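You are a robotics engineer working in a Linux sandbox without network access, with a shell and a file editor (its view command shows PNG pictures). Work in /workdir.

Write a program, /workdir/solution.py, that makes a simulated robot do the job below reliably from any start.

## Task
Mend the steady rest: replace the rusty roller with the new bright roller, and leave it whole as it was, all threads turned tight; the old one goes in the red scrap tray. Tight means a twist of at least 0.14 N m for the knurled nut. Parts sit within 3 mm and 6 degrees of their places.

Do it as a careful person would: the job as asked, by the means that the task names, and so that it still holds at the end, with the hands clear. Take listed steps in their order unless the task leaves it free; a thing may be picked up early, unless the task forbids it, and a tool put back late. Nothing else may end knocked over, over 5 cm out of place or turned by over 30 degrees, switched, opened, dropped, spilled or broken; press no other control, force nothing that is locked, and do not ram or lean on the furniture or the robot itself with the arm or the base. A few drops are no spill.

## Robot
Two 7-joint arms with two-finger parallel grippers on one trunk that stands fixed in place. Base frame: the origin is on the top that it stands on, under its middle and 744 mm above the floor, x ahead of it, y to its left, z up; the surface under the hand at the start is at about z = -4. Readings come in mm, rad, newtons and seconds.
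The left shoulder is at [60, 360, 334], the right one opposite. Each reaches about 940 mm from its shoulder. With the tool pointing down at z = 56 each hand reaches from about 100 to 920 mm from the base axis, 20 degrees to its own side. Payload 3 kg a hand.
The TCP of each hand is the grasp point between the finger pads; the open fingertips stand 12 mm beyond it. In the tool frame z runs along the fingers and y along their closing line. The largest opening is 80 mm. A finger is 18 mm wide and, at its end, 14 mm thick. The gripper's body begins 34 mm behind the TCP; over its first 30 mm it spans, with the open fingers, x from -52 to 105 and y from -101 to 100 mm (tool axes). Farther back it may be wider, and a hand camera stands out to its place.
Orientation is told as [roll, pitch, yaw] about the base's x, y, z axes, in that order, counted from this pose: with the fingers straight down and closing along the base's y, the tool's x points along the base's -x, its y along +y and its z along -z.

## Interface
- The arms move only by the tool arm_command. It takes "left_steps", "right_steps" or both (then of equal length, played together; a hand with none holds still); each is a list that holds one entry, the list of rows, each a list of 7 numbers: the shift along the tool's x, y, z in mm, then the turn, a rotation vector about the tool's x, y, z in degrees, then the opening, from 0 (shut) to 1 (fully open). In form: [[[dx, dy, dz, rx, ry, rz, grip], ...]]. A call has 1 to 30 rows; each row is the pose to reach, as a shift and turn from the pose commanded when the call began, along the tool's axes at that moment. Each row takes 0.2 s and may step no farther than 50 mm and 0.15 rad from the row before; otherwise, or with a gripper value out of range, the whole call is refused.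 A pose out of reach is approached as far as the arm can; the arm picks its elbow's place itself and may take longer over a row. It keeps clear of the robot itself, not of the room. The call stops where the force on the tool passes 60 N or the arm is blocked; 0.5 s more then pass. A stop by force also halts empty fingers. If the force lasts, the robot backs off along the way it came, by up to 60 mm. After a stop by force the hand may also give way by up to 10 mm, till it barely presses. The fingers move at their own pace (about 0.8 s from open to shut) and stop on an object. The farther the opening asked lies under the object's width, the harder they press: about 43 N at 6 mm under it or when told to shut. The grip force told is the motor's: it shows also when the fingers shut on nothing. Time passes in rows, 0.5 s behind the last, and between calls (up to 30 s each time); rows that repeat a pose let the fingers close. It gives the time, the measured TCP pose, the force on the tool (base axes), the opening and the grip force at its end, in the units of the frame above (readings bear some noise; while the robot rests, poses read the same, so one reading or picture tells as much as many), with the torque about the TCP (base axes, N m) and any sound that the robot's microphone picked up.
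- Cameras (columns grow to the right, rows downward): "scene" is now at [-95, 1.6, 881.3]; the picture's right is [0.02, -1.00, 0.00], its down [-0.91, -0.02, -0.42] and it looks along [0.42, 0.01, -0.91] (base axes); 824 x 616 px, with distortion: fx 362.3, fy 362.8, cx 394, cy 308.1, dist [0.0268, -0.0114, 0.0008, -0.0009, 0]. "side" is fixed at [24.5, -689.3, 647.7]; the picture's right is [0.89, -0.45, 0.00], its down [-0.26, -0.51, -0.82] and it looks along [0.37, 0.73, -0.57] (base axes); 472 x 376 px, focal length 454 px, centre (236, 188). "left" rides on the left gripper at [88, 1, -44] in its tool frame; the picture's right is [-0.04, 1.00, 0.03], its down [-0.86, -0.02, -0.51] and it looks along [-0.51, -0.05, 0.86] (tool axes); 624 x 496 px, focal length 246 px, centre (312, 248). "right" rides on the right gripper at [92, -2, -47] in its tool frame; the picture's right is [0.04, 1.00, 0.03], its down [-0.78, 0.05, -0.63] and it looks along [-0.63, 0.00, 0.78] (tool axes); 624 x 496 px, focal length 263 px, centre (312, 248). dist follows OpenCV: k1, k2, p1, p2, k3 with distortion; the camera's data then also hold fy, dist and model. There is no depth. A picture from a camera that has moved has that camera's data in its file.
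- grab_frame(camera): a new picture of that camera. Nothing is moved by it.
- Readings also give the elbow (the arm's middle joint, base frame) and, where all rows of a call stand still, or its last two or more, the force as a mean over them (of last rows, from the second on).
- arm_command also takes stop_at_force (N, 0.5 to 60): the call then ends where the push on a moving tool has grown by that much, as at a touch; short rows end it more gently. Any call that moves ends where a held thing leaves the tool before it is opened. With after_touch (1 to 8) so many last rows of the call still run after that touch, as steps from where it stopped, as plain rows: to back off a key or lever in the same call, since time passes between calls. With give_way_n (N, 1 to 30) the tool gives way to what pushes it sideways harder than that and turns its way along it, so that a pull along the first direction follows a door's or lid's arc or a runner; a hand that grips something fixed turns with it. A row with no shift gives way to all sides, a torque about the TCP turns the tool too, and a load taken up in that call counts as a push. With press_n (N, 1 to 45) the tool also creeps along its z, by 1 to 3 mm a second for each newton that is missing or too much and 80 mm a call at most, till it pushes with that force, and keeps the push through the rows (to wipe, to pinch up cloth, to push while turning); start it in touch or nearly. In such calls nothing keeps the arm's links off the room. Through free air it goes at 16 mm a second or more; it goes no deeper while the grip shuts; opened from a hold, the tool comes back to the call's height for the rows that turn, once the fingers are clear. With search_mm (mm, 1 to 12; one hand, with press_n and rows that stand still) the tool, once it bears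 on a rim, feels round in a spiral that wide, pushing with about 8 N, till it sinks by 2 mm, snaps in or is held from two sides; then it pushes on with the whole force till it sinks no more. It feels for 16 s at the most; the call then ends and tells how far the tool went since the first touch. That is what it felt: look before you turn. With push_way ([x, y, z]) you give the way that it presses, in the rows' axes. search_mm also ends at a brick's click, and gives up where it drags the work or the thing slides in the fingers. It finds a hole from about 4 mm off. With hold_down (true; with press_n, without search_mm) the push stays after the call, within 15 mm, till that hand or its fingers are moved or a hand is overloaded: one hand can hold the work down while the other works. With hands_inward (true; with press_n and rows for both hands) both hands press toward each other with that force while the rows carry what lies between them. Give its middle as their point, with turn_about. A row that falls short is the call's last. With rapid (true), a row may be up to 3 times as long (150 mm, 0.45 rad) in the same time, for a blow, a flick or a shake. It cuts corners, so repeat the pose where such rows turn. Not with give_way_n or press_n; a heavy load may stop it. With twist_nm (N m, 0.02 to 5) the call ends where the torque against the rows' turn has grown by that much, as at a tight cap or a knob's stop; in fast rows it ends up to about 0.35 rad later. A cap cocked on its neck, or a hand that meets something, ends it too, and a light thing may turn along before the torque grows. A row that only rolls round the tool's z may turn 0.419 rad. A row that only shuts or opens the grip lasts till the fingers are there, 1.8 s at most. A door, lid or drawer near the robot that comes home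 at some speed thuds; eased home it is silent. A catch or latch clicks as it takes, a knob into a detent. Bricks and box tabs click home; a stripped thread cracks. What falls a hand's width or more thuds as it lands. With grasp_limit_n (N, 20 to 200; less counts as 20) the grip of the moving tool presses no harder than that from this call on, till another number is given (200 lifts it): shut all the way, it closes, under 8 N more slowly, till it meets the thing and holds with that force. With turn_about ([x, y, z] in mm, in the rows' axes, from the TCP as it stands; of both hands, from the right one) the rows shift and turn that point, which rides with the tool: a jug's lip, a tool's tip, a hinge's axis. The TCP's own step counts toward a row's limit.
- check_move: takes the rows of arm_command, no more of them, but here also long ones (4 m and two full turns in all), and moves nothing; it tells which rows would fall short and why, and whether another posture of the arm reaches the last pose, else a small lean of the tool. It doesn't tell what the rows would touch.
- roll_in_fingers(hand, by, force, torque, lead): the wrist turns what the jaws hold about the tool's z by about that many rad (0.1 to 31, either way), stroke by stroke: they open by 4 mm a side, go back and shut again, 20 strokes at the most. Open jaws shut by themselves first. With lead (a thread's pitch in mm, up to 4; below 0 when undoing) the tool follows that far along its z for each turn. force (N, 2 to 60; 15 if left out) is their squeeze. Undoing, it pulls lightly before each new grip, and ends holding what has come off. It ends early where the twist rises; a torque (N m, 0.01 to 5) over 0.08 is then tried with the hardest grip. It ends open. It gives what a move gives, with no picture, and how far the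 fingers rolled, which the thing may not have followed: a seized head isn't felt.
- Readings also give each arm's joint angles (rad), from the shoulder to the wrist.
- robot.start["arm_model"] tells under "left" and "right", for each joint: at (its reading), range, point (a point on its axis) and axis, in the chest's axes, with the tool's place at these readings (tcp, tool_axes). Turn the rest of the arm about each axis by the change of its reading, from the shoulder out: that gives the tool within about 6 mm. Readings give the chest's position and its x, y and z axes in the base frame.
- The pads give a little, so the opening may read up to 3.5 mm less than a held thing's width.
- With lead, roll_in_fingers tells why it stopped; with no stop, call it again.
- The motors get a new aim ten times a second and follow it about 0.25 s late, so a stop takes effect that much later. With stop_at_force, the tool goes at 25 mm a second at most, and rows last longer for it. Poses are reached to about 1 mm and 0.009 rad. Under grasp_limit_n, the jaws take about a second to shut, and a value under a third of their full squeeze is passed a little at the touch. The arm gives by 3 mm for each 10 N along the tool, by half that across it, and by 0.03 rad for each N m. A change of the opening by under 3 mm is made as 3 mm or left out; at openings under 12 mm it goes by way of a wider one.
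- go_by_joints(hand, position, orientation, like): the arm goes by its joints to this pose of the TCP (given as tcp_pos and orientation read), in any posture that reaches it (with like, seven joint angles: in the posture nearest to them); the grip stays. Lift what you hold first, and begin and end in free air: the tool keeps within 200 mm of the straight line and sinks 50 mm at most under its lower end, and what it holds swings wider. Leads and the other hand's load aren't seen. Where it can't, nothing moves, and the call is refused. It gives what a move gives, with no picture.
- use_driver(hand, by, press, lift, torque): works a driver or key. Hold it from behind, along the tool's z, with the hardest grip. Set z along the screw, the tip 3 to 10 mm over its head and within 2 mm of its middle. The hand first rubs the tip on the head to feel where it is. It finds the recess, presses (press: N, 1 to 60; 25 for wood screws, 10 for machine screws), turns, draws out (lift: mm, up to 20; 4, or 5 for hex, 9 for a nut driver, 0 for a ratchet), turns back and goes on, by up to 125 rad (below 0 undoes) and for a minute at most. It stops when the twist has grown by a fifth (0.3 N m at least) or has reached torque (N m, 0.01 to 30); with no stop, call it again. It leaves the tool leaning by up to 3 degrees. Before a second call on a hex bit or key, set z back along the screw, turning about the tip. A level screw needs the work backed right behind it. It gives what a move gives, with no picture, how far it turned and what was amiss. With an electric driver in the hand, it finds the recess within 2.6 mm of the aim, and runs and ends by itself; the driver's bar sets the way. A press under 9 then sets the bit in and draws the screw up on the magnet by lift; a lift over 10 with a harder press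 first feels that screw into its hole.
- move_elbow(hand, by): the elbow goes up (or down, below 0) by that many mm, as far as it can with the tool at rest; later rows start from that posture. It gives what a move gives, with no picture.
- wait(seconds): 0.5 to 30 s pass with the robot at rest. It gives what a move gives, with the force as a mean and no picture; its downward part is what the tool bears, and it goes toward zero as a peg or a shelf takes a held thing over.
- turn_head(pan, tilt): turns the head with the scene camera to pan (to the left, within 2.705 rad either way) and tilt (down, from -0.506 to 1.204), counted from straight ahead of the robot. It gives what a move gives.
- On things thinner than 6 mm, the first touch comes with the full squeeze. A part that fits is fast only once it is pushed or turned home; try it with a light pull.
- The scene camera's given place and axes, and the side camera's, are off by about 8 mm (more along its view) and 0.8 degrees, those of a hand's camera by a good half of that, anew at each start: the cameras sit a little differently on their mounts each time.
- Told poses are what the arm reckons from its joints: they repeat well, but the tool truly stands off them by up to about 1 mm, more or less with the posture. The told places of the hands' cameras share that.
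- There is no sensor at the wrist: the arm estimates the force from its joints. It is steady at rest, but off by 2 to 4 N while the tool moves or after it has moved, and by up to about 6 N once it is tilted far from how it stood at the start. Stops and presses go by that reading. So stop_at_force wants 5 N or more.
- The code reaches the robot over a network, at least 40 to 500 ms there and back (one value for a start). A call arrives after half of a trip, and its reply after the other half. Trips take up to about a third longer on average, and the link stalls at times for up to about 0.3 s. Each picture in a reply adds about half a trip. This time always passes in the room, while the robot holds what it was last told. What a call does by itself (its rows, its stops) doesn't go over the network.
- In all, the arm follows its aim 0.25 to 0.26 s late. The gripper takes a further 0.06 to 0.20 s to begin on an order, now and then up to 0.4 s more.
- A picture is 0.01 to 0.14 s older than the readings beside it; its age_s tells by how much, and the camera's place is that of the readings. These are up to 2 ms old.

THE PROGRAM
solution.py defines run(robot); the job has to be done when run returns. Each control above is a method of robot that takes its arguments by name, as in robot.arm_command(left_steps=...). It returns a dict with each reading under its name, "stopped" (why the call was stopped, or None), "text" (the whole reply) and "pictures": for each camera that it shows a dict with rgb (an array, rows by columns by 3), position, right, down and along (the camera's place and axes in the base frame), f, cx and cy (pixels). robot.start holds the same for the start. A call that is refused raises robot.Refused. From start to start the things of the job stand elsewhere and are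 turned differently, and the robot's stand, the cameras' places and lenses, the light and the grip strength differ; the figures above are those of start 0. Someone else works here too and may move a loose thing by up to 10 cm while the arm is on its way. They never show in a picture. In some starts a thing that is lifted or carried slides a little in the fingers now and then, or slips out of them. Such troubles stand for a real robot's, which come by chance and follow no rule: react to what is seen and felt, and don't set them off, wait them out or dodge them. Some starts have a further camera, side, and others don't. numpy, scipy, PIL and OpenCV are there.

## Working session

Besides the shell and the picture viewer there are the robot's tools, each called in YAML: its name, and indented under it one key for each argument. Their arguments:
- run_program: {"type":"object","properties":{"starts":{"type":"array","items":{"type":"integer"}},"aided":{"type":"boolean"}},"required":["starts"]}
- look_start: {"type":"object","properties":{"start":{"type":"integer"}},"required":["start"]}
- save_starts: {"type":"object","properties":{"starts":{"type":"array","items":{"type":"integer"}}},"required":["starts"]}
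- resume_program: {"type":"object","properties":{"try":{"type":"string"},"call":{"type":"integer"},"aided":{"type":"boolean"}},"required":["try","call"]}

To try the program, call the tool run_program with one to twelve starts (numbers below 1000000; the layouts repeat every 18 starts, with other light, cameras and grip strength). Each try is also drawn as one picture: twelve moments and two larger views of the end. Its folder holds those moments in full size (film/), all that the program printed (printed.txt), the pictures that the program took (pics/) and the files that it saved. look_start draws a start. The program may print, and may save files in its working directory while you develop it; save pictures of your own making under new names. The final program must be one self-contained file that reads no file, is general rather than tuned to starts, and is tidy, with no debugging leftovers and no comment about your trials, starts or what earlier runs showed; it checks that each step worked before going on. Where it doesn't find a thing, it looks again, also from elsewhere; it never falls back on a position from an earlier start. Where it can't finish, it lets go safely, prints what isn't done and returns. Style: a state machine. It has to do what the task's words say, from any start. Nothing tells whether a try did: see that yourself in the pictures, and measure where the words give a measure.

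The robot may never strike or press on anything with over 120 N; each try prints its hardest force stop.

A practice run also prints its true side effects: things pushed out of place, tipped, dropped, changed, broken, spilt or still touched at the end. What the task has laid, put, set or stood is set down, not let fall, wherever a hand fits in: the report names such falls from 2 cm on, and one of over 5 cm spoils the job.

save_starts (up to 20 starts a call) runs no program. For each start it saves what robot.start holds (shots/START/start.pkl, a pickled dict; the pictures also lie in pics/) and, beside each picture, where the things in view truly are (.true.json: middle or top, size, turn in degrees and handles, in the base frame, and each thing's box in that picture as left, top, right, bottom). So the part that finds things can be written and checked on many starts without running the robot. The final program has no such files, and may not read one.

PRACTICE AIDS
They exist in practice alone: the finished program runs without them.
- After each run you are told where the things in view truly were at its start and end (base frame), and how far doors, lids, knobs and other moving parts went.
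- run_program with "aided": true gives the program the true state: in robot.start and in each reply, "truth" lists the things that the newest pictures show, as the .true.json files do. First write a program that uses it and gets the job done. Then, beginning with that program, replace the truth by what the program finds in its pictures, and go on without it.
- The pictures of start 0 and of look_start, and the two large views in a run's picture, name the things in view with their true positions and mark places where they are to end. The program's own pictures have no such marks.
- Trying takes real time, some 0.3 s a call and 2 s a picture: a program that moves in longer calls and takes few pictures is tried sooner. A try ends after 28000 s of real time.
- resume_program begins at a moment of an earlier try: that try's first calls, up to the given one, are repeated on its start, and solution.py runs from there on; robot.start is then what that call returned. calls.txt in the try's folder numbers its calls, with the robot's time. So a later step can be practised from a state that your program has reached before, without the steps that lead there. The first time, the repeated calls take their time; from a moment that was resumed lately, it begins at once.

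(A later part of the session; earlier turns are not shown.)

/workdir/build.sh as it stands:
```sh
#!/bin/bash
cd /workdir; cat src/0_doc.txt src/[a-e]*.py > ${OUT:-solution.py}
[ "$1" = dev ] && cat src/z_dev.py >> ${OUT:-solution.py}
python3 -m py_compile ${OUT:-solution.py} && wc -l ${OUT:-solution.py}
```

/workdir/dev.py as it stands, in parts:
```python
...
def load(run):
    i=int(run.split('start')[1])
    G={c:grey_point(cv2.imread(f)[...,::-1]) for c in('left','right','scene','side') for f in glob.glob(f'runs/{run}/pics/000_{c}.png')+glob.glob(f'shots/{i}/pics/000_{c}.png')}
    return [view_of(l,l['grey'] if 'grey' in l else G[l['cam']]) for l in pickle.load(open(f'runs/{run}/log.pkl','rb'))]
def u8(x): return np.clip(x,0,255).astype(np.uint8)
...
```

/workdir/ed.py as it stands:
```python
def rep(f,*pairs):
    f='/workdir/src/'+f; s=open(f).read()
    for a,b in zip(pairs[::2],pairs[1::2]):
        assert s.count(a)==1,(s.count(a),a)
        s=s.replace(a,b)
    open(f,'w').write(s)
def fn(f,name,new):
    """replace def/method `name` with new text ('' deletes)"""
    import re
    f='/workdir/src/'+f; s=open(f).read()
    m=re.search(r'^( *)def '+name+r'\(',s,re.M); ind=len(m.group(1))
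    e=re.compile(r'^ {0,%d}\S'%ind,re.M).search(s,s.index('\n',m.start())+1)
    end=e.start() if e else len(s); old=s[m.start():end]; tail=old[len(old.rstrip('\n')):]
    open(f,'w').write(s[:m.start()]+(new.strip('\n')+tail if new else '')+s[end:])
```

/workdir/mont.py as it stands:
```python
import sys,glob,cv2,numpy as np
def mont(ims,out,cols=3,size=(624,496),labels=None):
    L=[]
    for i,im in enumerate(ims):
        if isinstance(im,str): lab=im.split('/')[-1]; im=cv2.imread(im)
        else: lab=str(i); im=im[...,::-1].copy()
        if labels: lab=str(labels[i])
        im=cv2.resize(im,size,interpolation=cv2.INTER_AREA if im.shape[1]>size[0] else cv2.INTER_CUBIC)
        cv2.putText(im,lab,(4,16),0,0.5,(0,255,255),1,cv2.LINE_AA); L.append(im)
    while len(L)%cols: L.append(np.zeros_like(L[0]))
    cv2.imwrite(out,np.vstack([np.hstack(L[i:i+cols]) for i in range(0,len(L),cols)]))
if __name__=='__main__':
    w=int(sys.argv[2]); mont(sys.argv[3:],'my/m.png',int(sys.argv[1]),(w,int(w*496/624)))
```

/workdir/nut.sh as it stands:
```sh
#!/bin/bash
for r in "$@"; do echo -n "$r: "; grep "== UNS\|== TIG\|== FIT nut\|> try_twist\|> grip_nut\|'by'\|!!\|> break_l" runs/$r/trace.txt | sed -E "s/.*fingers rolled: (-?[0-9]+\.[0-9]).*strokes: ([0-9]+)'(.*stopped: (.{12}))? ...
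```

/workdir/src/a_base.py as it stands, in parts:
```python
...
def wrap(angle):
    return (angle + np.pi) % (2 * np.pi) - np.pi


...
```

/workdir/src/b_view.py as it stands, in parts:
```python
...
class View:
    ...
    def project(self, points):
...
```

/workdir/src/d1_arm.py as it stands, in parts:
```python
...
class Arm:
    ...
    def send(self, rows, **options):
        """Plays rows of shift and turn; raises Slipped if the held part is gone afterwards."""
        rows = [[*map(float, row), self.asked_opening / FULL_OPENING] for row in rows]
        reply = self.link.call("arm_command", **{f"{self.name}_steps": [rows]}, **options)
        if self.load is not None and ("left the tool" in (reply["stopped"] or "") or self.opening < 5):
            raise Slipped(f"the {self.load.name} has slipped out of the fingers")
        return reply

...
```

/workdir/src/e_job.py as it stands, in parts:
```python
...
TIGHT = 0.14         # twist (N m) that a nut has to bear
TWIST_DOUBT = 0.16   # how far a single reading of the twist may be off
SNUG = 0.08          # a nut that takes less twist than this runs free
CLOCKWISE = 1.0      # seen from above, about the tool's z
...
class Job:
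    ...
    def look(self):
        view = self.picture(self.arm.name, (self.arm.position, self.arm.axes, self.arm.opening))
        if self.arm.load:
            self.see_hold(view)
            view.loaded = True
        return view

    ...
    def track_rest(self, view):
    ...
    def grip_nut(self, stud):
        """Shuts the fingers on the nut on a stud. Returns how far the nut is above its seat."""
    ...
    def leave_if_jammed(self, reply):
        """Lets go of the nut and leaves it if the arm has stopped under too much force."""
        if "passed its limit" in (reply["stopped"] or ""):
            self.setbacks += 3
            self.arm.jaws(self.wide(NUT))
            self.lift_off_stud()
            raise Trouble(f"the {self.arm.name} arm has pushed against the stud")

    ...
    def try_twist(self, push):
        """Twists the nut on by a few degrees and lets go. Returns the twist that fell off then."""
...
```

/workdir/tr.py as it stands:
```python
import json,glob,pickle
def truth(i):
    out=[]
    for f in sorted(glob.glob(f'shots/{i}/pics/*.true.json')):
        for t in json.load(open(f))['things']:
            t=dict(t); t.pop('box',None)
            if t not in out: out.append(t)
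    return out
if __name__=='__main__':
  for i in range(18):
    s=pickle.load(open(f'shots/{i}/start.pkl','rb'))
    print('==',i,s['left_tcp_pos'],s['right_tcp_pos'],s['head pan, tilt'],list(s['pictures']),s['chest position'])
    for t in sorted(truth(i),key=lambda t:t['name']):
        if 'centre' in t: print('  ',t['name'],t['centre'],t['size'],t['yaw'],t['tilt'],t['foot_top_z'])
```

View /workdir/runs/024_start26/film.png

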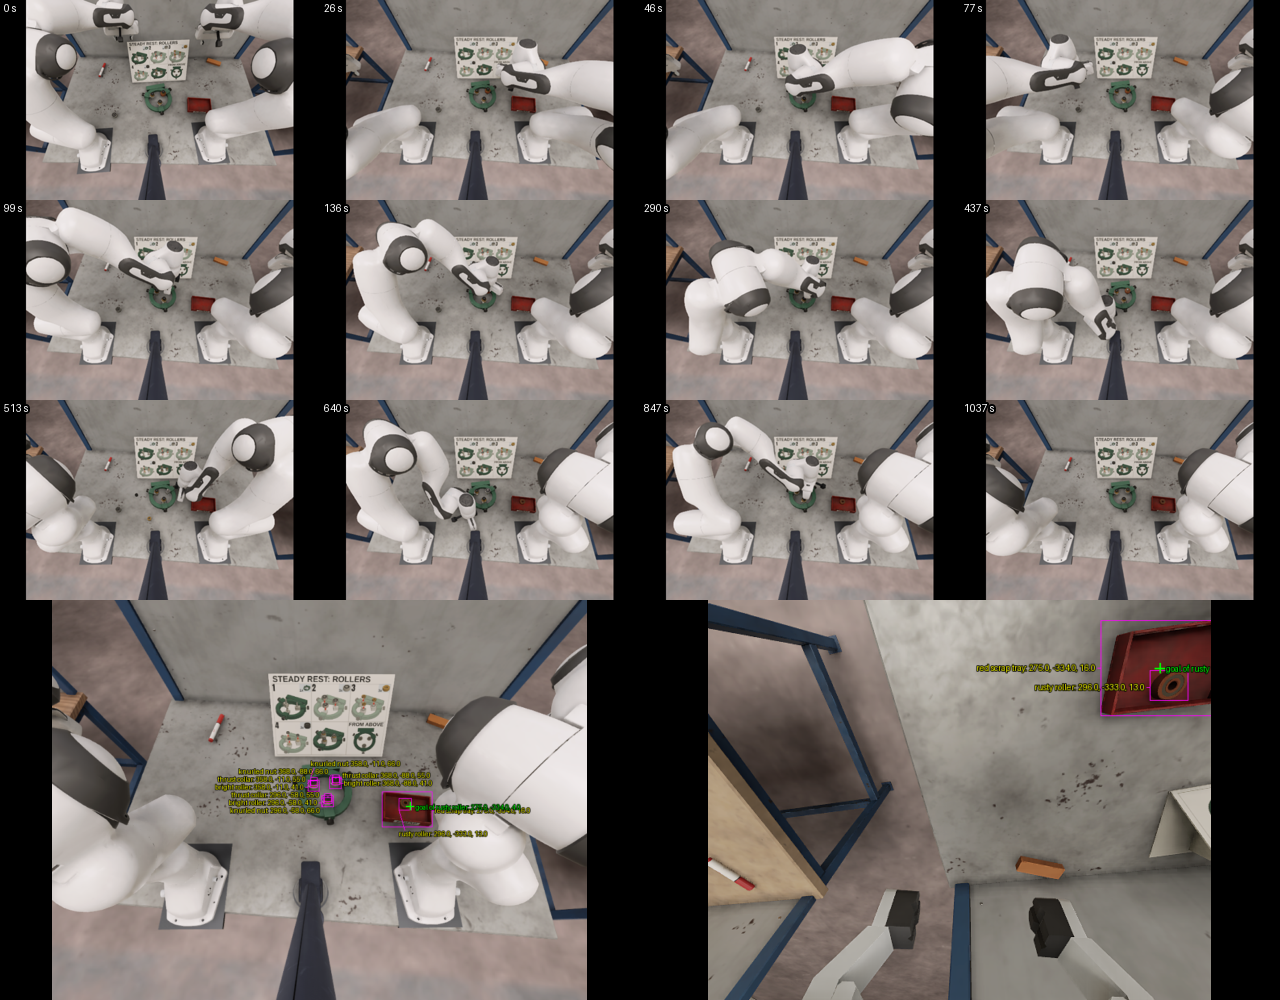

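```bash
cd /workdir && cat > p9.py <<'E'
from ed import *
fn('e_job.py','break_loose','''
    def rest_has_turned(self, yaw):
        self.track_rest(self.look())
        return abs(wrap(self.bench.rest.yaw - yaw)) > 0.06

    def break_loose(self, push):
        """Undoes the first, stiff part of the nut's turn. Returns whether the steady rest turned along instead."""
        self.grip_nut(self.bench.worn)
        rows = [[0, 0, 0, 0, 0, -CLOCKWISE * max(angle, 0)] for angle in range(-5, 16)]
        self.leave_if_jammed(self.arm.send(rows, **({"press_n": push} if push else {})))
        return self.rest_has_turned(self.bench.rest.yaw)
''')
fn('e_job.py','bears_twist','''
    def bears_twist(self):
        """Twists the nut on, never back, until the readings show it tight; False if it runs free.

        Where the pads slip or the steady rest turns along before one reading is beyond doubt, several decide.
        """
        twists, yaw = [], self.bench.rest.yaw
        for push in (0,) * 8 + (8, 0, 0, 16, 0, 0, 0):
            twists.append(self.try_twist(push))
            enough = [np.mean(twists[-n:]) >= TIGHT + TWIST_DOUBT / n for n in range(1, len(twists) + 1)]
            if enough[0] or any(enough) and (len(twists) >= 7 or self.rest_has_turned(yaw)):
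                return True
            if len(twists) >= 4 and max(twists[-3:]) < SNUG / 2:
                break
        return False
''')
E
python3 p9.py && ./build.sh dev; python3 - <<'E'
import cv2,glob
import numpy as np
im=cv2.imread('/workdir/runs/024_start26/film/'+sorted(__import__('os').listdir('/workdir/runs/024_start26/film'))[-1])
print(sorted(__import__('os').listdir('/workdir/runs/024_start26/film')))
E
ls my | head -50
```

```text
1556 solution.py
['00_0s.png', '01_26s.png', '02_46s.png', '03_77s.png', '04_99s.png', '05_136s.png', '06_290s.png', '07_437s.png', '08_513s.png', '09_640s.png', '10_847s.png', '11_1037s.png']
cal.pkl
m.png
m0.png
m1.png
```

```bash
cd /workdir && cat > t_leaf.py <<'E'
from dev import *
ims=[]
for run in ['024_start26','024_start53']:
    V=load(run); v=[x for x in V if x.cam=='scene'][0]; lf=[x for x in V if x.log['leaflet'] is not None][0].log['leaflet']
    c=v.project(np.array([*(lf.mean(0)+[60,0]),130.]))
    M=np.array([[4.5,0,-(c[0]-110)*4.5],[0,4.5,-(c[1]-70)*4.5]])
    ims.append(cv2.warpAffine(u8(v.rgb),M,(1000,640),flags=cv2.INTER_CUBIC))
cv2.imwrite('my/m.png',np.vstack(ims)[...,::-1])
E
python3 t_leaf.py
```

```text
(no output)
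```

View /workdir/my/m.png

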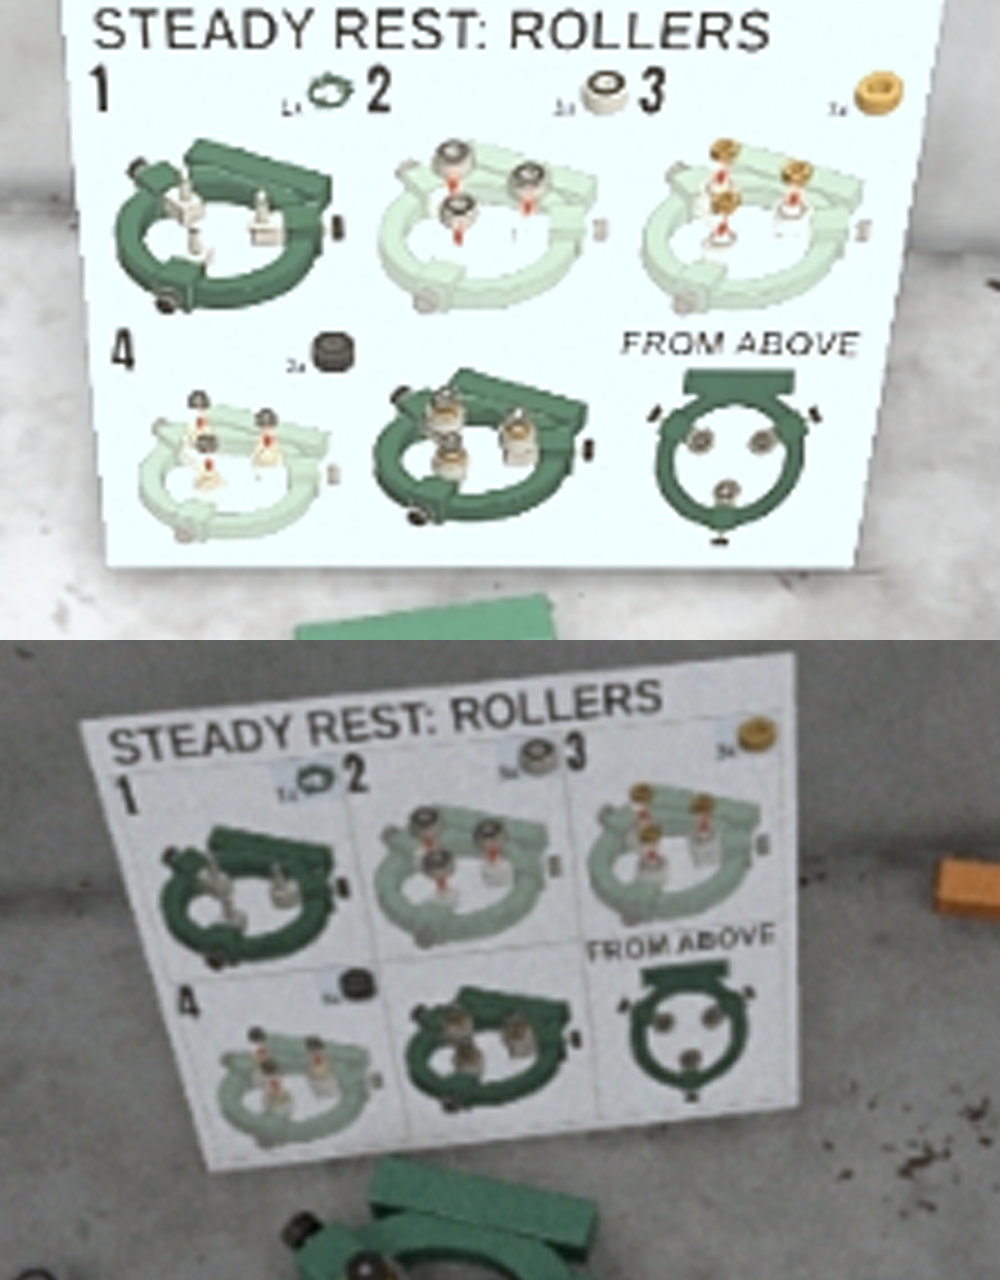

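run_program:
  starts: [36,37,38,39,40,41,42,45,48,51,52,71]

```text
start 36: the program ran to its end; ended at 885 s after 337 calls; force stops 0; side effects: none; picture: runs/025_start36/film.png
truly, at the start (base frame, mm): bright roller middle [277.0, 40.0, 43.0], turned -87.0 degrees; thrust collar middle [277.0, 40.0, 58.0], turned -87.0 degrees; bright roller middle [481.0, 302.0, 6.0], turned -124.0 degrees; thrust collar middle [356.0, 1.0, 58.0], turned -87.0 degrees; bright roller middle [351.0, 88.0, 43.0], turned -87.0 degrees; thrust collar middle [351.0, 88.0, 58.0], turned -87.0 degrees; knurled nut middle [277.0, 40.0, 70.0], turned -87.0 degrees; knurled nut middle [356.0, 1.0, 71.0], turned -140.0 degrees; knurled nut middle [351.0, 88.0, 70.0], turned -87.0 degrees; rusty roller middle [356.0, 1.0, 43.0], turned -87.0 degrees; red scrap tray top [257.0, -222.0, 0.0], turned -71.0 degrees; leaflet middle [632.0, 194.0, 131.0], turned -91.0 degrees; oilstone middle [624.0, -400.0, 17.0], turned -53.0 degrees; steady rest middle [325.0, 43.0, 36.0], turned -87.0 degrees
truly, at the end (base frame, mm): bright roller middle [277.0, 40.0, 43.0], turned -87.0 degrees; thrust collar middle [277.0, 40.0, 58.0], turned -87.0 degrees; bright roller middle [356.0, 1.0, 43.0], turned -167.0 degrees; thrust collar middle [355.0, 1.0, 58.0], turned -154.0 degrees; bright roller middle [351.0, 88.0, 43.0], turned -87.0 degrees; thrust collar middle [351.0, 88.0, 58.0], turned -87.0 degrees; knurled nut middle [277.0, 40.0, 70.0], turned -87.0 degrees; knurled nut middle [355.0, 1.0, 70.0], turned 127.0 degrees; knurled nut middle [351.0, 88.0, 70.0], turned -87.0 degrees; rusty roller middle [282.0, -205.0, 10.0], turned -117.0 degrees; red scrap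 tray top [257.0, -222.0, 0.0], turned -71.0 degrees
FIT: the nut has slipped out of the fingers
The steady rest is mended.

start 37: the program ran to its end; ended at 679 s after 260 calls; force stops 0; side effects: none; picture: runs/025_start37/film.png
truly, at the start (base frame, mm): bright roller middle [311.0, 64.0, 38.0], turned -101.0 degrees; thrust collar middle [311.0, 64.0, 51.0], turned -101.0 degrees; bright roller middle [323.0, 262.0, 6.0], turned 26.0 degrees; thrust collar middle [369.0, 13.0, 51.0], turned -101.0 degrees; bright roller middle [385.0, 89.0, 38.0], turned -101.0 degrees; thrust collar middle [385.0, 89.0, 51.0], turned -101.0 degrees; knurled nut middle [311.0, 64.0, 63.0], turned -101.0 degrees; knurled nut middle [369.0, 13.0, 63.0], turned 71.0 degrees; knurled nut middle [385.0, 89.0, 63.0], turned -101.0 degrees; rusty roller middle [369.0, 13.0, 38.0], turned -101.0 degrees; red scrap tray top [315.0, -237.0, 1.0], turned -101.0 degrees; leaflet middle [648.0, 104.0, 141.0], turned -95.0 degrees; steady rest middle [352.0, 56.0, 32.0], turned -101.0 degrees; red scrap tray middle [315.0, -237.0, 11.0], turned -101.0 degrees
truly, at the end (base frame, mm): bright roller middle [311.0, 64.0, 38.0], turned -101.0 degrees; thrust collar middle [311.0, 64.0, 51.0], turned -101.0 degrees; bright roller middle [369.0, 13.0, 38.0], turned 25.0 degrees; thrust collar middle [369.0, 13.0, 51.0], turned -101.0 degrees; bright roller middle [385.0, 89.0, 38.0], turned -101.0 degrees; thrust collar middle [385.0, 89.0, 51.0], turned -101.0 degrees; knurled nut middle [311.0, 64.0, 63.0], turned -102.0 degrees; knurled nut middle [369.0, 13.0, 63.0], turned 111.0 degrees; knurled nut middle [385.0, 89.0, 63.0], turned -102.0 degrees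; rusty roller middle [315.0, -239.0, 9.0], turned -141.0 degrees; red scrap tray top [315.0, -237.0, 1.0], turned -101.0 degrees
The steady rest is mended.

start 38: the program ran to its end; ended at 1034 s after 363 calls; force stops 0; side effects: none; picture: runs/025_start38/film.png
truly, at the start (base frame, mm): bright roller middle [207.0, 0.0, 39.0], turned -88.0 degrees; thrust collar middle [207.0, 0.0, 54.0], turned -88.0 degrees; bright roller middle [164.0, 143.0, 3.0], turned 95.0 degrees; thrust collar middle [284.0, -42.0, 54.0], turned -88.0 degrees; bright roller middle [281.0, 45.0, 39.0], turned -88.0 degrees; thrust collar middle [281.0, 45.0, 54.0], turned -88.0 degrees; knurled nut middle [207.0, 0.0, 67.0], turned -88.0 degrees; knurled nut middle [284.0, -42.0, 68.0], turned 100.0 degrees; knurled nut middle [281.0, 45.0, 67.0], turned -88.0 degrees; rusty roller middle [284.0, -42.0, 39.0], turned -88.0 degrees; red scrap tray top [218.0, -314.0, -2.0], turned -90.0 degrees; oilstone middle [571.0, -456.0, 4.0], turned -49.0 degrees; leaflet middle [563.0, 0.0, 126.0], turned -84.0 degrees; marker pen middle [505.0, 399.0, 2.0], turned -95.0 degrees; steady rest middle [254.0, 1.0, 32.0], turned -88.0 degrees
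truly, at the end (base frame, mm): bright roller middle [207.0, 0.0, 39.0], turned -88.0 degrees; thrust collar middle [207.0, 0.0, 54.0], turned -88.0 degrees; bright roller middle [283.0, -42.0, 39.0], turned 71.0 degrees; thrust collar middle [283.0, -42.0, 54.0], turned -89.0 degrees; bright roller middle [281.0, 45.0, 39.0], turned -88.0 degrees; thrust collar middle [281.0, 45.0, 54.0], turned -88.0 degrees; knurled nut middle [207.0, 0.0, 67.0], turned -88.0 degrees; knurled nut middle [283.0, -42.0, 67.0], turned 145.0 degrees; knurled nut middle [281.0, 45.0, 67.0], turned -88.0 degrees; rusty roller middle [244.0, -307.0, 7.0], turned 158.0 degrees; red scrap tray top [218.0, -314.0, -2.0], turned -90.0 degrees
PICK_UP: the rusty roller has slipped out of the fingers
The steady rest is mended.

start 39: the program ran to its end; ended at 901 s after 297 calls; force stops 0; side effects: none; picture: runs/025_start39/film.png
truly, at the start (base frame, mm): bright roller middle [231.0, 40.0, 39.0], turned -86.0 degrees; thrust collar middle [231.0, 40.0, 54.0], turned -86.0 degrees; bright roller middle [203.0, 204.0, 5.0], turned 119.0 degrees; thrust collar middle [306.0, 3.0, 54.0], turned -86.0 degrees; bright roller middle [301.0, 86.0, 39.0], turned -86.0 degrees; thrust collar middle [301.0, 86.0, 54.0], turned -86.0 degrees; knurled nut middle [231.0, 40.0, 66.0], turned -86.0 degrees; knurled nut middle [306.0, 3.0, 67.0], turned 36.0 degrees; knurled nut middle [301.0, 86.0, 66.0], turned -86.0 degrees; rusty roller middle [306.0, 3.0, 39.0], turned -86.0 degrees; red scrap tray top [240.0, -250.0, 0.0], turned -99.0 degrees; leaflet middle [548.0, 17.0, 132.0], turned -89.0 degrees; oilstone middle [664.0, -445.0, 7.0], turned -88.0 degrees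; marker pen middle [594.0, 564.0, 4.0], turned -87.0 degrees
truly, at the end (base frame, mm): bright roller middle [231.0, 40.0, 39.0], turned -86.0 degrees; thrust collar middle [231.0, 40.0, 54.0], turned -86.0 degrees; bright roller middle [306.0, 3.0, 39.0], turned 99.0 degrees; thrust collar middle [306.0, 3.0, 54.0], turned -86.0 degrees; bright roller middle [301.0, 86.0, 39.0], turned -86.0 degrees; thrust collar middle [301.0, 86.0, 54.0], turned -86.0 degrees; knurled nut middle [231.0, 40.0, 66.0], turned -87.0 degrees; knurled nut middle [306.0, 3.0, 66.0], turned 125.0 degrees; knurled nut middle [301.0, 86.0, 66.0], turned -86.0 degrees; rusty roller middle [273.0, -230.0, 9.0], turned -156.0 degrees; red scrap tray top [240.0, -250.0, 0.0], turned -99.0 degrees; marker pen middle [594.0, 564.0, 4.0], turned -87.0 degrees
The steady rest is mended.

start 40: the program ran to its end; ended at 854 s after 266 calls; force stops 0; side effects: none; picture: runs/025_start40/film.png
truly, at the start (base frame, mm): bright roller middle [249.0, 33.0, 37.0], turned -90.0 degrees; thrust collar middle [249.0, 33.0, 52.0], turned -90.0 degrees; bright roller middle [246.0, 221.0, 3.0], turned -173.0 degrees; thrust collar middle [322.0, -9.0, 52.0], turned -90.0 degrees; bright roller middle [321.0, 75.0, 37.0], turned -90.0 degrees; thrust collar middle [321.0, 75.0, 52.0], turned -90.0 degrees; knurled nut middle [249.0, 33.0, 64.0], turned -90.0 degrees; knurled nut middle [322.0, -9.0, 64.0], turned 87.0 degrees; knurled nut middle [321.0, 75.0, 64.0], turned -90.0 degrees; rusty roller middle [322.0, -9.0, 37.0], turned -90.0 degrees; red scrap tray top [269.0, -287.0, -2.0], turned -90.0 degrees; leaflet middle [555.0, 47.0, 130.0], turned -89.0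 degrees; marker pen middle [507.0, 450.0, 3.0], turned -82.0 degrees; oilstone middle [653.0, -505.0, 5.0], turned -129.0 degrees
truly, at the end (base frame, mm): bright roller middle [249.0, 32.0, 37.0], turned -90.0 degrees; thrust collar middle [249.0, 32.0, 52.0], turned -90.0 degrees; bright roller middle [321.0, -10.0, 37.0], turned 168.0 degrees; thrust collar middle [321.0, -10.0, 52.0], turned -91.0 degrees; bright roller middle [321.0, 73.0, 37.0], turned -90.0 degrees; thrust collar middle [321.0, 73.0, 52.0], turned -90.0 degrees; knurled nut middle [249.0, 32.0, 64.0], turned -90.0 degrees; knurled nut middle [321.0, -10.0, 64.0], turned 82.0 degrees; knurled nut middle [321.0, 73.0, 64.0], turned -90.0 degrees; rusty roller middle [273.0, -286.0, 7.0], turned -125.0 degrees; red scrap tray top [269.0, -287.0, -2.0], turned -90.0 degrees; marker pen middle [507.0, 450.0, 3.0], turned -82.0 degrees
The steady rest is mended.

start 41: the program ran to its end; ended at 1241 s after 463 calls; force stops 0; side effects: none; picture: runs/025_start41/film.png
truly, at the start (base frame, mm): bright roller middle [283.0, 55.0, 41.0], turned -86.0 degrees; thrust collar middle [283.0, 55.0, 56.0], turned -86.0 degrees; bright roller middle [307.0, 334.0, 5.0], turned -64.0 degrees; thrust collar middle [361.0, 17.0, 56.0], turned -86.0 degrees; bright roller middle [355.0, 104.0, 41.0], turned -86.0 degrees; thrust collar middle [355.0, 104.0, 56.0], turned -86.0 degrees; knurled nut middle [283.0, 55.0, 69.0], turned -86.0 degrees; knurled nut middle [361.0, 17.0, 69.0], turned -86.0 degrees; knurled nut middle [355.0, 104.0, 69.0], turned -86.0 degrees; rusty roller middle [361.0, 17.0, 41.0], turned -86.0 degrees; red scrap tray top [287.0, -189.0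, -1.0], turned -85.0 degrees; leaflet middle [616.0, 17.0, 136.0], turned -93.0 degrees; marker pen middle [662.0, 561.0, 4.0], turned -114.0 degrees; oilstone middle [632.0, -455.0, 7.0], turned -60.0 degrees; red scrap tray middle [287.0, -189.0, 10.0], turned -85.0 degrees; steady rest middle [330.0, 58.0, 34.0], turned -86.0 degrees
truly, at the end (base frame, mm): bright roller middle [283.0, 55.0, 41.0], turned -86.0 degrees; thrust collar middle [283.0, 55.0, 56.0], turned -86.0 degrees; bright roller middle [361.0, 17.0, 41.0], turned -91.0 degrees; thrust collar middle [361.0, 17.0, 56.0], turned 20.0 degrees; bright roller middle [355.0, 104.0, 41.0], turned -86.0 degrees; thrust collar middle [355.0, 104.0, 56.0], turned -86.0 degrees; knurled nut middle [283.0, 55.0, 69.0], turned -86.0 degrees; knurled nut middle [361.0, 17.0, 69.0], turned 103.0 degrees; knurled nut middle [355.0, 104.0, 69.0], turned -86.0 degrees; rusty roller middle [288.0, -189.0, 9.0], turned -101.0 degrees; red scrap tray top [287.0, -189.0, -1.0], turned -85.0 degrees
LAY_ASIDE: the collar has slipped out of the fingers
PICK_UP: the new roller has slipped out of the fingers
FIT: the new roller has slipped out of the fingers
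The steady rest is mended.

start 42: the program ran to its end; ended at 1069 s after 432 calls; force stops 0; side effects: none; picture: runs/025_start42/film.png
truly, at the start (base frame, mm): bright roller middle [236.0, 95.0, 39.0], turned -90.0 degrees; thrust collar middle [236.0, 95.0, 54.0], turned -90.0 degrees; bright roller middle [239.0, 341.0, 4.0], turned -62.0 degrees; thrust collar middle [309.0, 53.0, 54.0], turned -90.0 degrees; bright roller middle [309.0, 136.0, 39.0], turned -90.0 degrees; thrust collar middle [309.0, 136.0, 54.0], turned -90.0 degrees; knurled nut middle [236.0, 95.0, 66.0], turned -90.0 degrees; knurled nut middle [309.0, 53.0, 66.0], turned -90.0 degrees; knurled nut middle [309.0, 136.0, 66.0], turned -90.0 degrees; rusty roller middle [309.0, 53.0, 39.0], turned -90.0 degrees; red scrap tray top [254.0, -186.0, 0.0], turned -90.0 degrees; leaflet middle [561.0, 15.0, 122.0], turned -87.0 degrees; marker pen middle [608.0, 556.0, 4.0], turned -46.0 degrees; steady rest middle [282.0, 95.0, 33.0], turned -90.0 degrees; oilstone middle [567.0, -397.0, 7.0], turned -115.0 degrees
truly, at the end (base frame, mm): bright roller middle [236.0, 95.0, 39.0], turned -90.0 degrees; thrust collar middle [236.0, 95.0, 54.0], turned -90.0 degrees; bright roller middle [308.0, 53.0, 39.0], turned -139.0 degrees; thrust collar middle [308.0, 53.0, 54.0], turned -100.0 degrees; bright roller middle [309.0, 136.0, 39.0], turned -90.0 degrees; thrust collar middle [309.0, 136.0, 54.0], turned -90.0 degrees; knurled nut middle [236.0, 95.0, 66.0], turned -90.0 degrees; knurled nut middle [308.0, 53.0, 66.0], turned 141.0 degrees; knurled nut middle [309.0, 136.0, 66.0], turned -90.0 degrees; rusty roller middle [256.0, -186.0, 9.0],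 turned -107.0 degrees; red scrap tray top [254.0, -186.0, 0.0], turned -90.0 degrees
LAY_ASIDE: something is in the way under the new roller
The steady rest is mended.

start 45: the program ran to its end; ended at 910 s after 322 calls; force stops 0; side effects: none; picture: runs/025_start45/film.png
truly, at the start (base frame, mm): bright roller middle [281.0, 35.0, 42.0], turned -92.0 degrees; thrust collar middle [281.0, 35.0, 57.0], turned -92.0 degrees; bright roller middle [325.0, 327.0, 6.0], turned 56.0 degrees; thrust collar middle [353.0, -9.0, 57.0], turned -92.0 degrees; bright roller middle [356.0, 76.0, 42.0], turned -92.0 degrees; thrust collar middle [356.0, 76.0, 57.0], turned -92.0 degrees; knurled nut middle [281.0, 35.0, 69.0], turned -92.0 degrees; knurled nut middle [353.0, -9.0, 69.0], turned -92.0 degrees; knurled nut middle [356.0, 76.0, 69.0], turned -92.0 degrees; rusty roller middle [353.0, -9.0, 42.0], turned -92.0 degrees; red scrap tray top [266.0, -247.0, 1.0], turned -80.0 degrees; leaflet middle [577.0, -5.0, 125.0], turned -94.0 degrees; marker pen middle [682.0, 525.0, 6.0], turned -103.0 degrees; steady rest middle [327.0, 34.0, 35.0], turned -92.0 degrees; red scrap tray middle [266.0, -247.0, 13.0], turned -80.0 degrees; oilstone middle [596.0, -465.0, 7.0], turned -57.0 degrees
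truly, at the end (base frame, mm): bright roller middle [280.0, 35.0, 42.0], turned -92.0 degrees; thrust collar middle [280.0, 36.0, 57.0], turned -92.0 degrees; bright roller middle [353.0, -9.0, 42.0], turned 37.0 degrees; thrust collar middle [353.0, -9.0, 57.0], turned -92.0 degrees; bright roller middle [356.0, 76.0, 42.0], turned -92.0 degrees; thrust collar middle [356.0, 76.0, 57.0], turned -92.0 degrees; knurled nut middle [280.0, 35.0, 69.0], turned -92.0 degrees; knurled nut middle [353.0, -9.0, 69.0], turned 126.0 degrees; knurled nut middle [356.0, 76.0, 69.0], turned -92.0 degrees; rusty roller middle [290.0, -234.0, 11.0], turned -128.0 degrees; red scrap tray top [266.0, -247.0, 1.0], turned -80.0 degrees
The steady rest is mended.

start 48: the program ran to its end; ended at 944 s after 347 calls; force stops 0; side effects: none; picture: runs/025_start48/film.png
truly, at the start (base frame, mm): bright roller middle [296.0, 108.0, 34.0], turned -99.0 degrees; thrust collar middle [296.0, 108.0, 48.0], turned -99.0 degrees; bright roller middle [225.0, 316.0, 0.0], turned -162.0 degrees; thrust collar middle [359.0, 57.0, 48.0], turned -99.0 degrees; bright roller middle [372.0, 137.0, 34.0], turned -99.0 degrees; thrust collar middle [372.0, 137.0, 48.0], turned -99.0 degrees; knurled nut middle [296.0, 108.0, 60.0], turned -99.0 degrees; knurled nut middle [359.0, 57.0, 60.0], turned 115.0 degrees; knurled nut middle [372.0, 137.0, 60.0], turned -99.0 degrees; rusty roller middle [359.0, 57.0, 34.0], turned -99.0 degrees; red scrap tray top [309.0, -194.0, -5.0], turned -94.0 degrees; leaflet middle [602.0, 8.0, 133.0], turned -91.0 degrees; marker pen middle [615.0, 519.0, 0.0], turned -13.0 degrees; oilstone middle [654.0, -360.0, 2.0], turned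 -102.0 degrees
truly, at the end (base frame, mm): bright roller middle [296.0, 108.0, 34.0], turned -99.0 degrees; thrust collar middle [296.0, 108.0, 48.0], turned -99.0 degrees; bright roller middle [359.0, 56.0, 34.0], turned -64.0 degrees; thrust collar middle [359.0, 57.0, 48.0], turned -100.0 degrees; bright roller middle [372.0, 137.0, 34.0], turned -99.0 degrees; thrust collar middle [372.0, 137.0, 48.0], turned -99.0 degrees; knurled nut middle [296.0, 108.0, 60.0], turned -99.0 degrees; knurled nut middle [359.0, 57.0, 60.0], turned -171.0 degrees; knurled nut middle [372.0, 137.0, 60.0], turned -99.0 degrees; rusty roller middle [309.0, -194.0, 4.0], turned -120.0 degrees; red scrap tray top [309.0, -194.0, -5.0], turned -94.0 degrees
The steady rest is mended.

start 51: the program ran to its end; ended at 883 s after 390 calls; force stops 0; side effects: none; picture: runs/025_start51/film.png
truly, at the start (base frame, mm): bright roller middle [271.0, 54.0, 33.0], turned -85.0 degrees; thrust collar middle [271.0, 54.0, 46.0], turned -85.0 degrees; bright roller middle [53.0, 208.0, -1.0], turned -84.0 degrees; thrust collar middle [343.0, 20.0, 46.0], turned -85.0 degrees; bright roller middle [336.0, 100.0, 33.0], turned -85.0 degrees; thrust collar middle [336.0, 100.0, 46.0], turned -85.0 degrees; knurled nut middle [271.0, 54.0, 58.0], turned -85.0 degrees; knurled nut middle [343.0, 20.0, 60.0], turned 54.0 degrees; knurled nut middle [336.0, 100.0, 58.0], turned -85.0 degrees; rusty roller middle [343.0, 20.0, 33.0], turned -85.0 degrees; red scrap tray top [301.0, -198.0, -6.0], turned -80.0 degrees; leaflet middle [583.0, 184.0, 132.0], turned -85.0 degrees; steady rest middle [314.0, 58.0, 26.0], turned -85.0 degrees; red scrap tray middle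 [301.0, -198.0, 4.0], turned -80.0 degrees; marker pen middle [634.0, 558.0, -1.0], turned -71.0 degrees; oilstone middle [639.0, -343.0, 1.0], turned -35.0 degrees
truly, at the end (base frame, mm): bright roller middle [271.0, 59.0, 33.0], turned -86.0 degrees; thrust collar middle [271.0, 59.0, 46.0], turned -86.0 degrees; bright roller middle [343.0, 24.0, 33.0], turned -150.0 degrees; thrust collar middle [343.0, 24.0, 46.0], turned -121.0 degrees; bright roller middle [337.0, 104.0, 33.0], turned -86.0 degrees; thrust collar middle [337.0, 104.0, 46.0], turned -86.0 degrees; knurled nut middle [271.0, 59.0, 58.0], turned -86.0 degrees; knurled nut middle [343.0, 24.0, 58.0], turned 107.0 degrees; knurled nut middle [337.0, 104.0, 58.0], turned -86.0 degrees; rusty roller middle [300.0, -199.0, 3.0], turned -105.0 degrees; red scrap tray top [301.0, -198.0, -6.0], turned -80.0 degrees
PICK_UP: the new roller has slipped out of the fingers
PICK_UP: the collar has moved
The steady rest is mended.

start 52: the program ran to its end; ended at 851 s after 331 calls; force stops 0; side effects: none; picture: runs/025_start52/film.png
truly, at the start (base frame, mm): bright roller middle [234.0, 13.0, 40.0], turned -85.0 degrees; thrust collar middle [234.0, 13.0, 55.0], turned -85.0 degrees; bright roller middle [191.0, 210.0, 5.0], turned 174.0 degrees; thrust collar middle [312.0, -24.0, 55.0], turned -85.0 degrees; bright roller middle [305.0, 61.0, 40.0], turned -85.0 degrees; thrust collar middle [305.0, 61.0, 55.0], turned -85.0 degrees; knurled nut middle [234.0, 13.0, 67.0], turned -85.0 degrees; knurled nut middle [312.0, -24.0, 70.0], turned -141.0 degrees; knurled nut middle [305.0, 61.0, 67.0], turned -85.0 degrees; rusty roller middle [312.0, -24.0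, 40.0], turned -85.0 degrees; red scrap tray top [246.0, -253.0, -1.0], turned -83.0 degrees; leaflet middle [541.0, 145.0, 129.0], turned -92.0 degrees; marker pen middle [630.0, 502.0, 3.0], turned -65.0 degrees; steady rest middle [280.0, 16.0, 33.0], turned -85.0 degrees; red scrap tray middle [246.0, -253.0, 10.0], turned -83.0 degrees; oilstone middle [643.0, -470.0, 6.0], turned -116.0 degrees
truly, at the end (base frame, mm): bright roller middle [234.0, 16.0, 40.0], turned -85.0 degrees; thrust collar middle [234.0, 16.0, 55.0], turned -85.0 degrees; bright roller middle [311.0, -20.0, 40.0], turned 151.0 degrees; thrust collar middle [311.0, -20.0, 55.0], turned 17.0 degrees; bright roller middle [303.0, 65.0, 40.0], turned -85.0 degrees; thrust collar middle [303.0, 65.0, 55.0], turned -85.0 degrees; knurled nut middle [234.0, 16.0, 67.0], turned -85.0 degrees; knurled nut middle [311.0, -20.0, 67.0], turned -121.0 degrees; knurled nut middle [304.0, 65.0, 67.0], turned -85.0 degrees; rusty roller middle [244.0, -240.0, 9.0], turned -57.0 degrees; red scrap tray top [246.0, -253.0, -1.0], turned -83.0 degrees
The steady rest is mended.

start 71: the program ran to its end; ended at 1126 s after 404 calls; force stops 0; side effects: none; picture: runs/025_start71/film.png
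truly, at the start (base frame, mm): bright roller middle [212.0, 158.0, 43.0], turned -104.0 degrees; thrust collar middle [212.0, 158.0, 58.0], turned -104.0 degrees; bright roller middle [310.0, 418.0, 7.0], turned 131.0 degrees; thrust collar middle [275.0, 97.0, 58.0], turned -104.0 degrees; bright roller middle [296.0, 183.0, 43.0], turned -104.0 degrees; thrust collar middle [296.0, 183.0, 58.0], turned -104.0 degrees; knurled nut middle [212.0, 158.0, 71.0], turned -104.0 degrees; knurled nut middle [275.0, 97.0, 71.0], turned -104.0 degrees; knurled nut middle [296.0, 183.0, 71.0], turned -104.0 degrees; rusty roller middle [275.0, 97.0, 43.0], turned -104.0 degrees; red scrap tray top [239.0, -108.0, 1.0], turned -87.0 degrees; leaflet middle [532.0, 120.0, 130.0], turned -83.0 degrees; marker pen middle [499.0, 659.0, 6.0], turned -23.0 degrees; steady rest middle [258.0, 147.0, 36.0], turned -104.0 degrees
truly, at the end (base frame, mm): bright roller middle [211.0, 156.0, 43.0], turned -104.0 degrees; thrust collar middle [211.0, 156.0, 58.0], turned -104.0 degrees; bright roller middle [274.0, 95.0, 43.0], turned 89.0 degrees; thrust collar middle [274.0, 95.0, 58.0], turned -104.0 degrees; bright roller middle [295.0, 180.0, 43.0], turned -104.0 degrees; thrust collar middle [295.0, 180.0, 58.0], turned -104.0 degrees; knurled nut middle [211.0, 156.0, 71.0], turned -104.0 degrees; knurled nut middle [274.0, 95.0, 71.0], turned -162.0 degrees; knurled nut middle [295.0, 180.0, 71.0], turned -104.0 degrees; rusty roller middle [239.0, -109.0, 11.0], turned -129.0 degrees; red scrap tray top [239.0, -108.0, 1.0], turned -87.0 degrees; marker pen middle [499.0, 659.0, 6.0], turned -23.0 degrees
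The steady rest is mended.
```

```bash
cd /workdir; ./nut.sh $(ls runs | grep ^025) | sed 's/the twist at/T/g; s/   > break_loose/BL/g; s/it has come//' ; for r in 51 52 71; do echo $r; grep "==\|track_rest" runs/025_start$r/trace.txt | sed -E 's/.*stud\[([-0-9.]+), ([-0-9.]+).*/(\1,\2)/; s/== (...)[A-Z_]* (...).*/\1-\2/' | tr '\n' ' '; echo; done
```

```text
025_start36: |UNS h1.21 R-16.5/6 h4.91 R-12.9/5 h7.66 R-9.7/4  |FIT !! |FIT R13.6/5 |TIG h5.98 R16.4/6 h2.45 w0.01 w0.03 w0.01 w-0.01 R8.9/5T h0.55 w0.12 w0.10 w0.55 |TIG h0.57 w0.34 |TIG h-0.00 w0.42 
025_start37: |UNS h0.39 R-16.5/6 h4.08 R-12.9/5  |FIT R13.4/5 |TIG h3.44 R15.5/7T h0.11 w0.09 w-0.05 w0.16 w0.08 w0.35 |TIG h0.50 w0.53 |TIG h-0.22 w0.53 
025_start38: |UNS h1.28 R-15.0/6 h4.00 R-13.2/5 h6.73 R-10.1/4  !! |FIT R18.3/7 |TIG h4.56 R16.0/6 h1.18 w0.04 w0.12 w0.01 w-0.03 w0.02 R4.7/6T h0.17 w0.04 w0.15 w0.14 w0.12 w0.40 |TIG h0.49 w0.36 |TIG h0.08 w0.43 
025_start39: |UNS h1.54 R-16.7/6 h5.24 R-12.9/5 h8.00 R-3.4/2  |FIT R10.6/6 |TIG h5.66 R15.5/6 h3.14 R11.9/6T h0.30 w-0.04 w0.17 w0.11 w0.15 w0.25 w0.21 w0.19 |TIG h0.49 w0.24 w0.21 w0.23 w0.37 |TIG h-0.22 w0.48 
025_start40: |UNS h0.45 R-16.7/6 h4.19 R-12.9/5 h6.77 R-6.6/3  |FIT R13.6/5 |TIG h5.12 R16.4/6 h3.50 R6.4/4T h0.27 w0.10 w0.14 w0.18 w0.54 |TIG h0.43 w0.37 |TIG h0.21 w0.48 
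025_start41: |UNS h-0.09 R0.0/2T h0.07 BL False h0.04 R-13.2/6 h3.04 R-12.9/5 h5.86 R-12.9/5  !! !! !! |FIT R16.5/6 |TIG h4.63 R16.5/6 h1.10 w0.02 w0.01 w0.03 w0.00 R2.9/3T h0.46 w0.09 w0.10 w0.12 w0.12 w0.26 w0.25 w0.31 |TIG h0.53 w0.24 w0.17 w0.27 w0.26 w0.31 |TIG h0.02 w0.21 w0.19 w0.30 w0.26 w0.25 w0.28 w0.30 
025_start42: |UNS h-0.11 R0.0/2T h0.10 BL False h0.02 R-16.4/6 h3.66 R-12.9/5 h6.31 R-12.9/5 h8.95 R-3.4/2  !! |FIT R16.7/6 |TIG h5.65 R16.4/6 h2.26 w0.03 w0.07 w0.03 w0.01 w0.10 w0.03 w0.01 w0.06 w-0.07 w0.00 w0.01 R8.6/5T h-0.11 w0.09 w0.08 w0.11 w0.30 w0.46 |TIG h0.57 w0.40 |TIG h-0.21 w0.32 
025_start45: |UNS h0.27 R-0.0/2T h0.01 BL False h0.03 R-13.2/6 h3.19 R-9.9/6 h5.24 R-13.0/5  |FIT R13.6/5 |TIG h4.51 R13.2/5 h1.69 w-0.02 w0.02 w0.01 w0.02 R6.0/4T h0.14 w0.08 w0.14 w0.08 w0.15 w0.38 |TIG h0.40 w0.63 |TIG h0.10 w0.34 
025_start48: |UNS h0.83 R-16.5/6 h4.15 R-12.9/5 h6.71 R-6.6/3  |FIT R16.5/6 |TIG h3.89 R16.4/6 h0.71 w0.01 w0.02 w-0.01 w0.01 R1.9/3T h0.11 w0.07 w0.11 w0.12 w0.57 |TIG h0.48 w0.53 |TIG h0.09 w0.49 
025_start51: |UNS h1.76 R-16.5/6 h5.25 R-9.7/6  !! !! |FIT R16.5/6 |TIG h3.57 R13.3/6 h0.56 w0.03 w0.03 w0.08 w0.02 w0.01 w0.01 R1.5/3T h0.44 w0.15 w0.14 w0.19 w0.10 w0.20 w0.52 |TIG h0.67 w0.52 |TIG h0.08 w0.40 
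025_start52: |UNS h2.95 R-15.0/6 h5.57 R-13.2/5 h8.20 R-3.8/2  |FIT R15.8/6 |TIG h5.57 R16.9/6 h2.11 w0.00 w0.02 w0.01 w-0.01 R7.1/5T h1.50 w0.07 w0.10 w0.33 |TIG h0.67 w0.25 w0.23 w0.34 |TIG h0.24 w0.22 w0.29 w0.36 
025_start71: |UNS h-0.25 R0.0/2T h0.05 BL False h1.74 R-0.0/2T h1.65 BL False h1.38 R-16.0/6 h4.04 R-12.9/5 h6.87 R-9.7/4  |FIT R13.4/5 |TIG h5.05 R13.2/5 h2.16 w0.00 w0.00 w0.02 w0.01 R7.1/5T h1.51 w0.10 w0.12 w0.16 w0.16 w0.10 w0.44 |TIG h0.37 w0.40 |TIG h0.06 w0.37 
51
SUR-Non MEA-Non SEA-new UNS-nut (342.6,21.2) (342.4,20.7) LAY-nut PIC-col (341.9,21.0) LAY-col PIC-rus (341.9,21.5) SCR-rus SEA-rus PIC-new FIT-new LAY-new PIC-new SEA-new PIC-new FIT-new (341.9,21.1) SEA-new (342.5,24.9) PIC-col PIC-col FIT-col (342.3,24.8) SEA-col (342.3,24.9) PIC-nut FIT-nut (342.4,24.9) TIG-nut (342.7,24.2) (342.9,24.3) (343.0,25.1) TIG-nut (342.7,25.0) TIG-nut (342.6,24.8) FIN-nut 
52
SUR-Non MEA-Non SEA-new UNS-nut (311.0,-23.5) (310.7,-23.3) (310.2,-23.4) LAY-nut PIC-col (310.6,-23.3) LAY-col PIC-rus (310.7,-23.2) SCR-rus SEA-rus PIC-new FIT-new (311.2,-22.9) SEA-new (311.6,-19.5) PIC-col FIT-col (311.7,-19.6) SEA-col (311.7,-19.5) PIC-nut FIT-nut (311.6,-19.0) TIG-nut (311.8,-20.4) (311.5,-20.1) (311.3,-19.6) TIG-nut (311.4,-19.9) (311.3,-19.9) TIG-nut (311.6,-19.6) (311.2,-19.8) FIN-nut 
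71
SUR-Non MEA-Non SEA-new UNS-nut (275.1,98.4) (275.1,98.8) (275.0,98.5) (275.0,98.6) (275.0,98.7) (274.8,98.2) (274.8,98.3) (275.3,97.6) (275.1,97.9) LAY-nut PIC-col (275.1,98.7) LAY-col PIC-rus (275.0,98.5) SCR-rus SEA-rus PIC-new FIT-new LAY-new PIC-new FIT-new (275.1,98.7) SEA-new (275.4,98.4) PIC-col FIT-col (275.6,98.5) SEA-col (275.4,98.2) PIC-nut FIT-nut (275.9,98.2) TIG-nut (273.8,95.5) (273.8,95.2) (273.2,96.0) TIG-nut (273.5,95.2) TIG-nut (274.0,95.8) FIN-nut 
```

```bash
cd /workdir && grep -B14 -A22 "something is in" runs/025_start42/trace.txt | cut -c1-200
```

```text
  #181 line r t512 [239.6, 340.7, 40.6] [0.002, -0.3, 2.892] F [2.2, 1.1, -1.3] Tz -0.13 op 40.3 {'stop_at_force': 14.0} 
== FIT new roller real 753
== LAY_ASIDE new roller real 753
  #182 pic 25 right
   > see_hold [2.8, -0.2, 17.4] sup1.00 tilt16.9
  #184 travel r t519 [253.5, 110.9, 114.2] [0.002, -0.293, 1.946] F [-1.6, 2.1, -3.0] Tz -0.18 op 40.3 {} 
  #185 travel r t523 [150.8, -51.8, 62.6] [0.004, -0.298, 1.277] F [2.2, 0.7, -2.8] Tz -0.07 op 40.3 {} 
  #186 line r t524 [151.9, -53.8, 62.4] [0.004, -0.298, 1.277] F [1.4, 1.1, -2.1] Tz 0.0 op 40.3 {} 
  #187 line r t527 [151.5, -53.1, 25.5] [0.002, -0.29, 1.281] F [2.2, -1.0, -2.2] Tz 0.04 op 40.3 {'stop_at_force': 6.0} 
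  #188 line r t528 [151.5, -54.1, 26.4] [0.002, -0.29, 1.279] F [2.3, -1.6, -2.7] Tz 0.04 op 40.3 {} 
  #189 line r t529 [150.5, -54.2, 25.9] [0.002, -0.29, 1.281] F [1.7, 0.1, -2.5] Tz -0.01 op 40.3 {} 
  #190 line r t530 [151.6, -54.0, 25.2] [0.002, -0.29, 1.279] F [0.8, -1.0, -2.6] Tz -0.08 op 40.3 {} 
  #191 line r t531 [151.8, -54.1, 20.4] [0.0, -0.281, 1.279] F [0.1, 0.8, -1.8] Tz -0.12 op 40.3 {'stop_at_force': 6.0} 
   > lower 12.9
!!  Trouble something is in the way under the new roller
== FIT new roller real 774
== LAY_ASIDE new roller real 774
  #192 pic 26 right
   > see_hold [3.0, 0.2, 16.4] sup1.00 tilt17.0
  #194 travel r t538 [387.3, -243.6, 62.5] [0.0, -0.3, 0.864] F [2.0, 1.4, -1.1] Tz 0.04 op 40.3 {} 
  #195 line r t539 [387.5, -245.4, 62.0] [0.0, -0.3, 0.864] F [2.1, 0.8, -2.0] Tz 0.06 op 40.3 {} 
  #196 line r t542 [386.5, -245.8, 17.1] [0.0, -0.3, 0.864] F [0.0, 0.0, -1.4] Tz -0.03 op 40.3 {'stop_at_force': 6.0} 
  #197 line r t543 [386.5, -245.8, 17.2] [0.0, -0.3, 0.864] F [-0.2, 0.2, -1.4] Tz -0.05 op 40.3 {} 
  #198 line r t544 [387.7, -245.6, 16.8] [0.0, -0.3, 0.866] F [0.5, 0.5, -2.0] Tz -0.02 op 40.3 {} 
  #199 line r t545 [386.7, -245.6, 17.6] [0.0, -0.3, 0.864] F [0.3, 0.7, -1.5] Tz -0.02 op 40.3 {} 
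  #200 line r t547 [387.1, -245.7, 11.7] [0.0, -0.3, 0.864] F [1.8, -0.8, -1.8] Tz 0.07 op 40.3 {'stop_at_force': 6.0} ["stopped in row 7 (right hand): the force on the tool changed by as much as was 
   > lower 5.1
  #201 line r t548 [387.1, -245.6, 12.2] [0.0, -0.3, 0.864] F [1.1, -1.5, -2.5] Tz 0.06 op 40.3 {} 
  #202 jaws r t549 [385.9, -245.4, 13.2] [0.0, -0.3, 0.866] F [0.5, -0.5, -0.1] Tz 0.06 op 49.3 {'grasp_limit_n': 200} 
  #203 line r t552 [386.9, -245.7, 64.9] [-0.002, -0.3, 0.864] F [1.0, -1.4, -0.8] Tz 0.01 op 49.3 {'stop_at_force': 14.0} 
== PICK_UP new roller real 793
  #205 travel r t554 [387.7, -243.3, 73.9] [0.002, 0.002, 0.339] F [2.2, 0.8, -1.1] Tz -0.09 op 49.3 {} 
  #206 jaws r t556 [387.7, -243.3, 73.8] [0.002, 0.002, 0.339] F [2.2, 0.9, -1.2] Tz -0.08 op 55.3 {'grasp_limit_n': 200} 
  #207 pic 27 right
   > see_loose [386.9, -244.4, -5.0] sup1.00 tilt0.0
  #208 line r t559 [386.9, -244.7, 22.3] [0.002, 0.002, 0.339] F [2.4, 1.9, -2.8] Tz -0.1 op 55.3 {'stop_at_force': 8.0} 
  #209 line r t561 [386.8, -244.1, 12.3] [0.002, 0.002, 0.339] F [0.5, 0.1, 0.1] Tz -0.04 op 55.3 {'stop_at_force': 8.0} 
```

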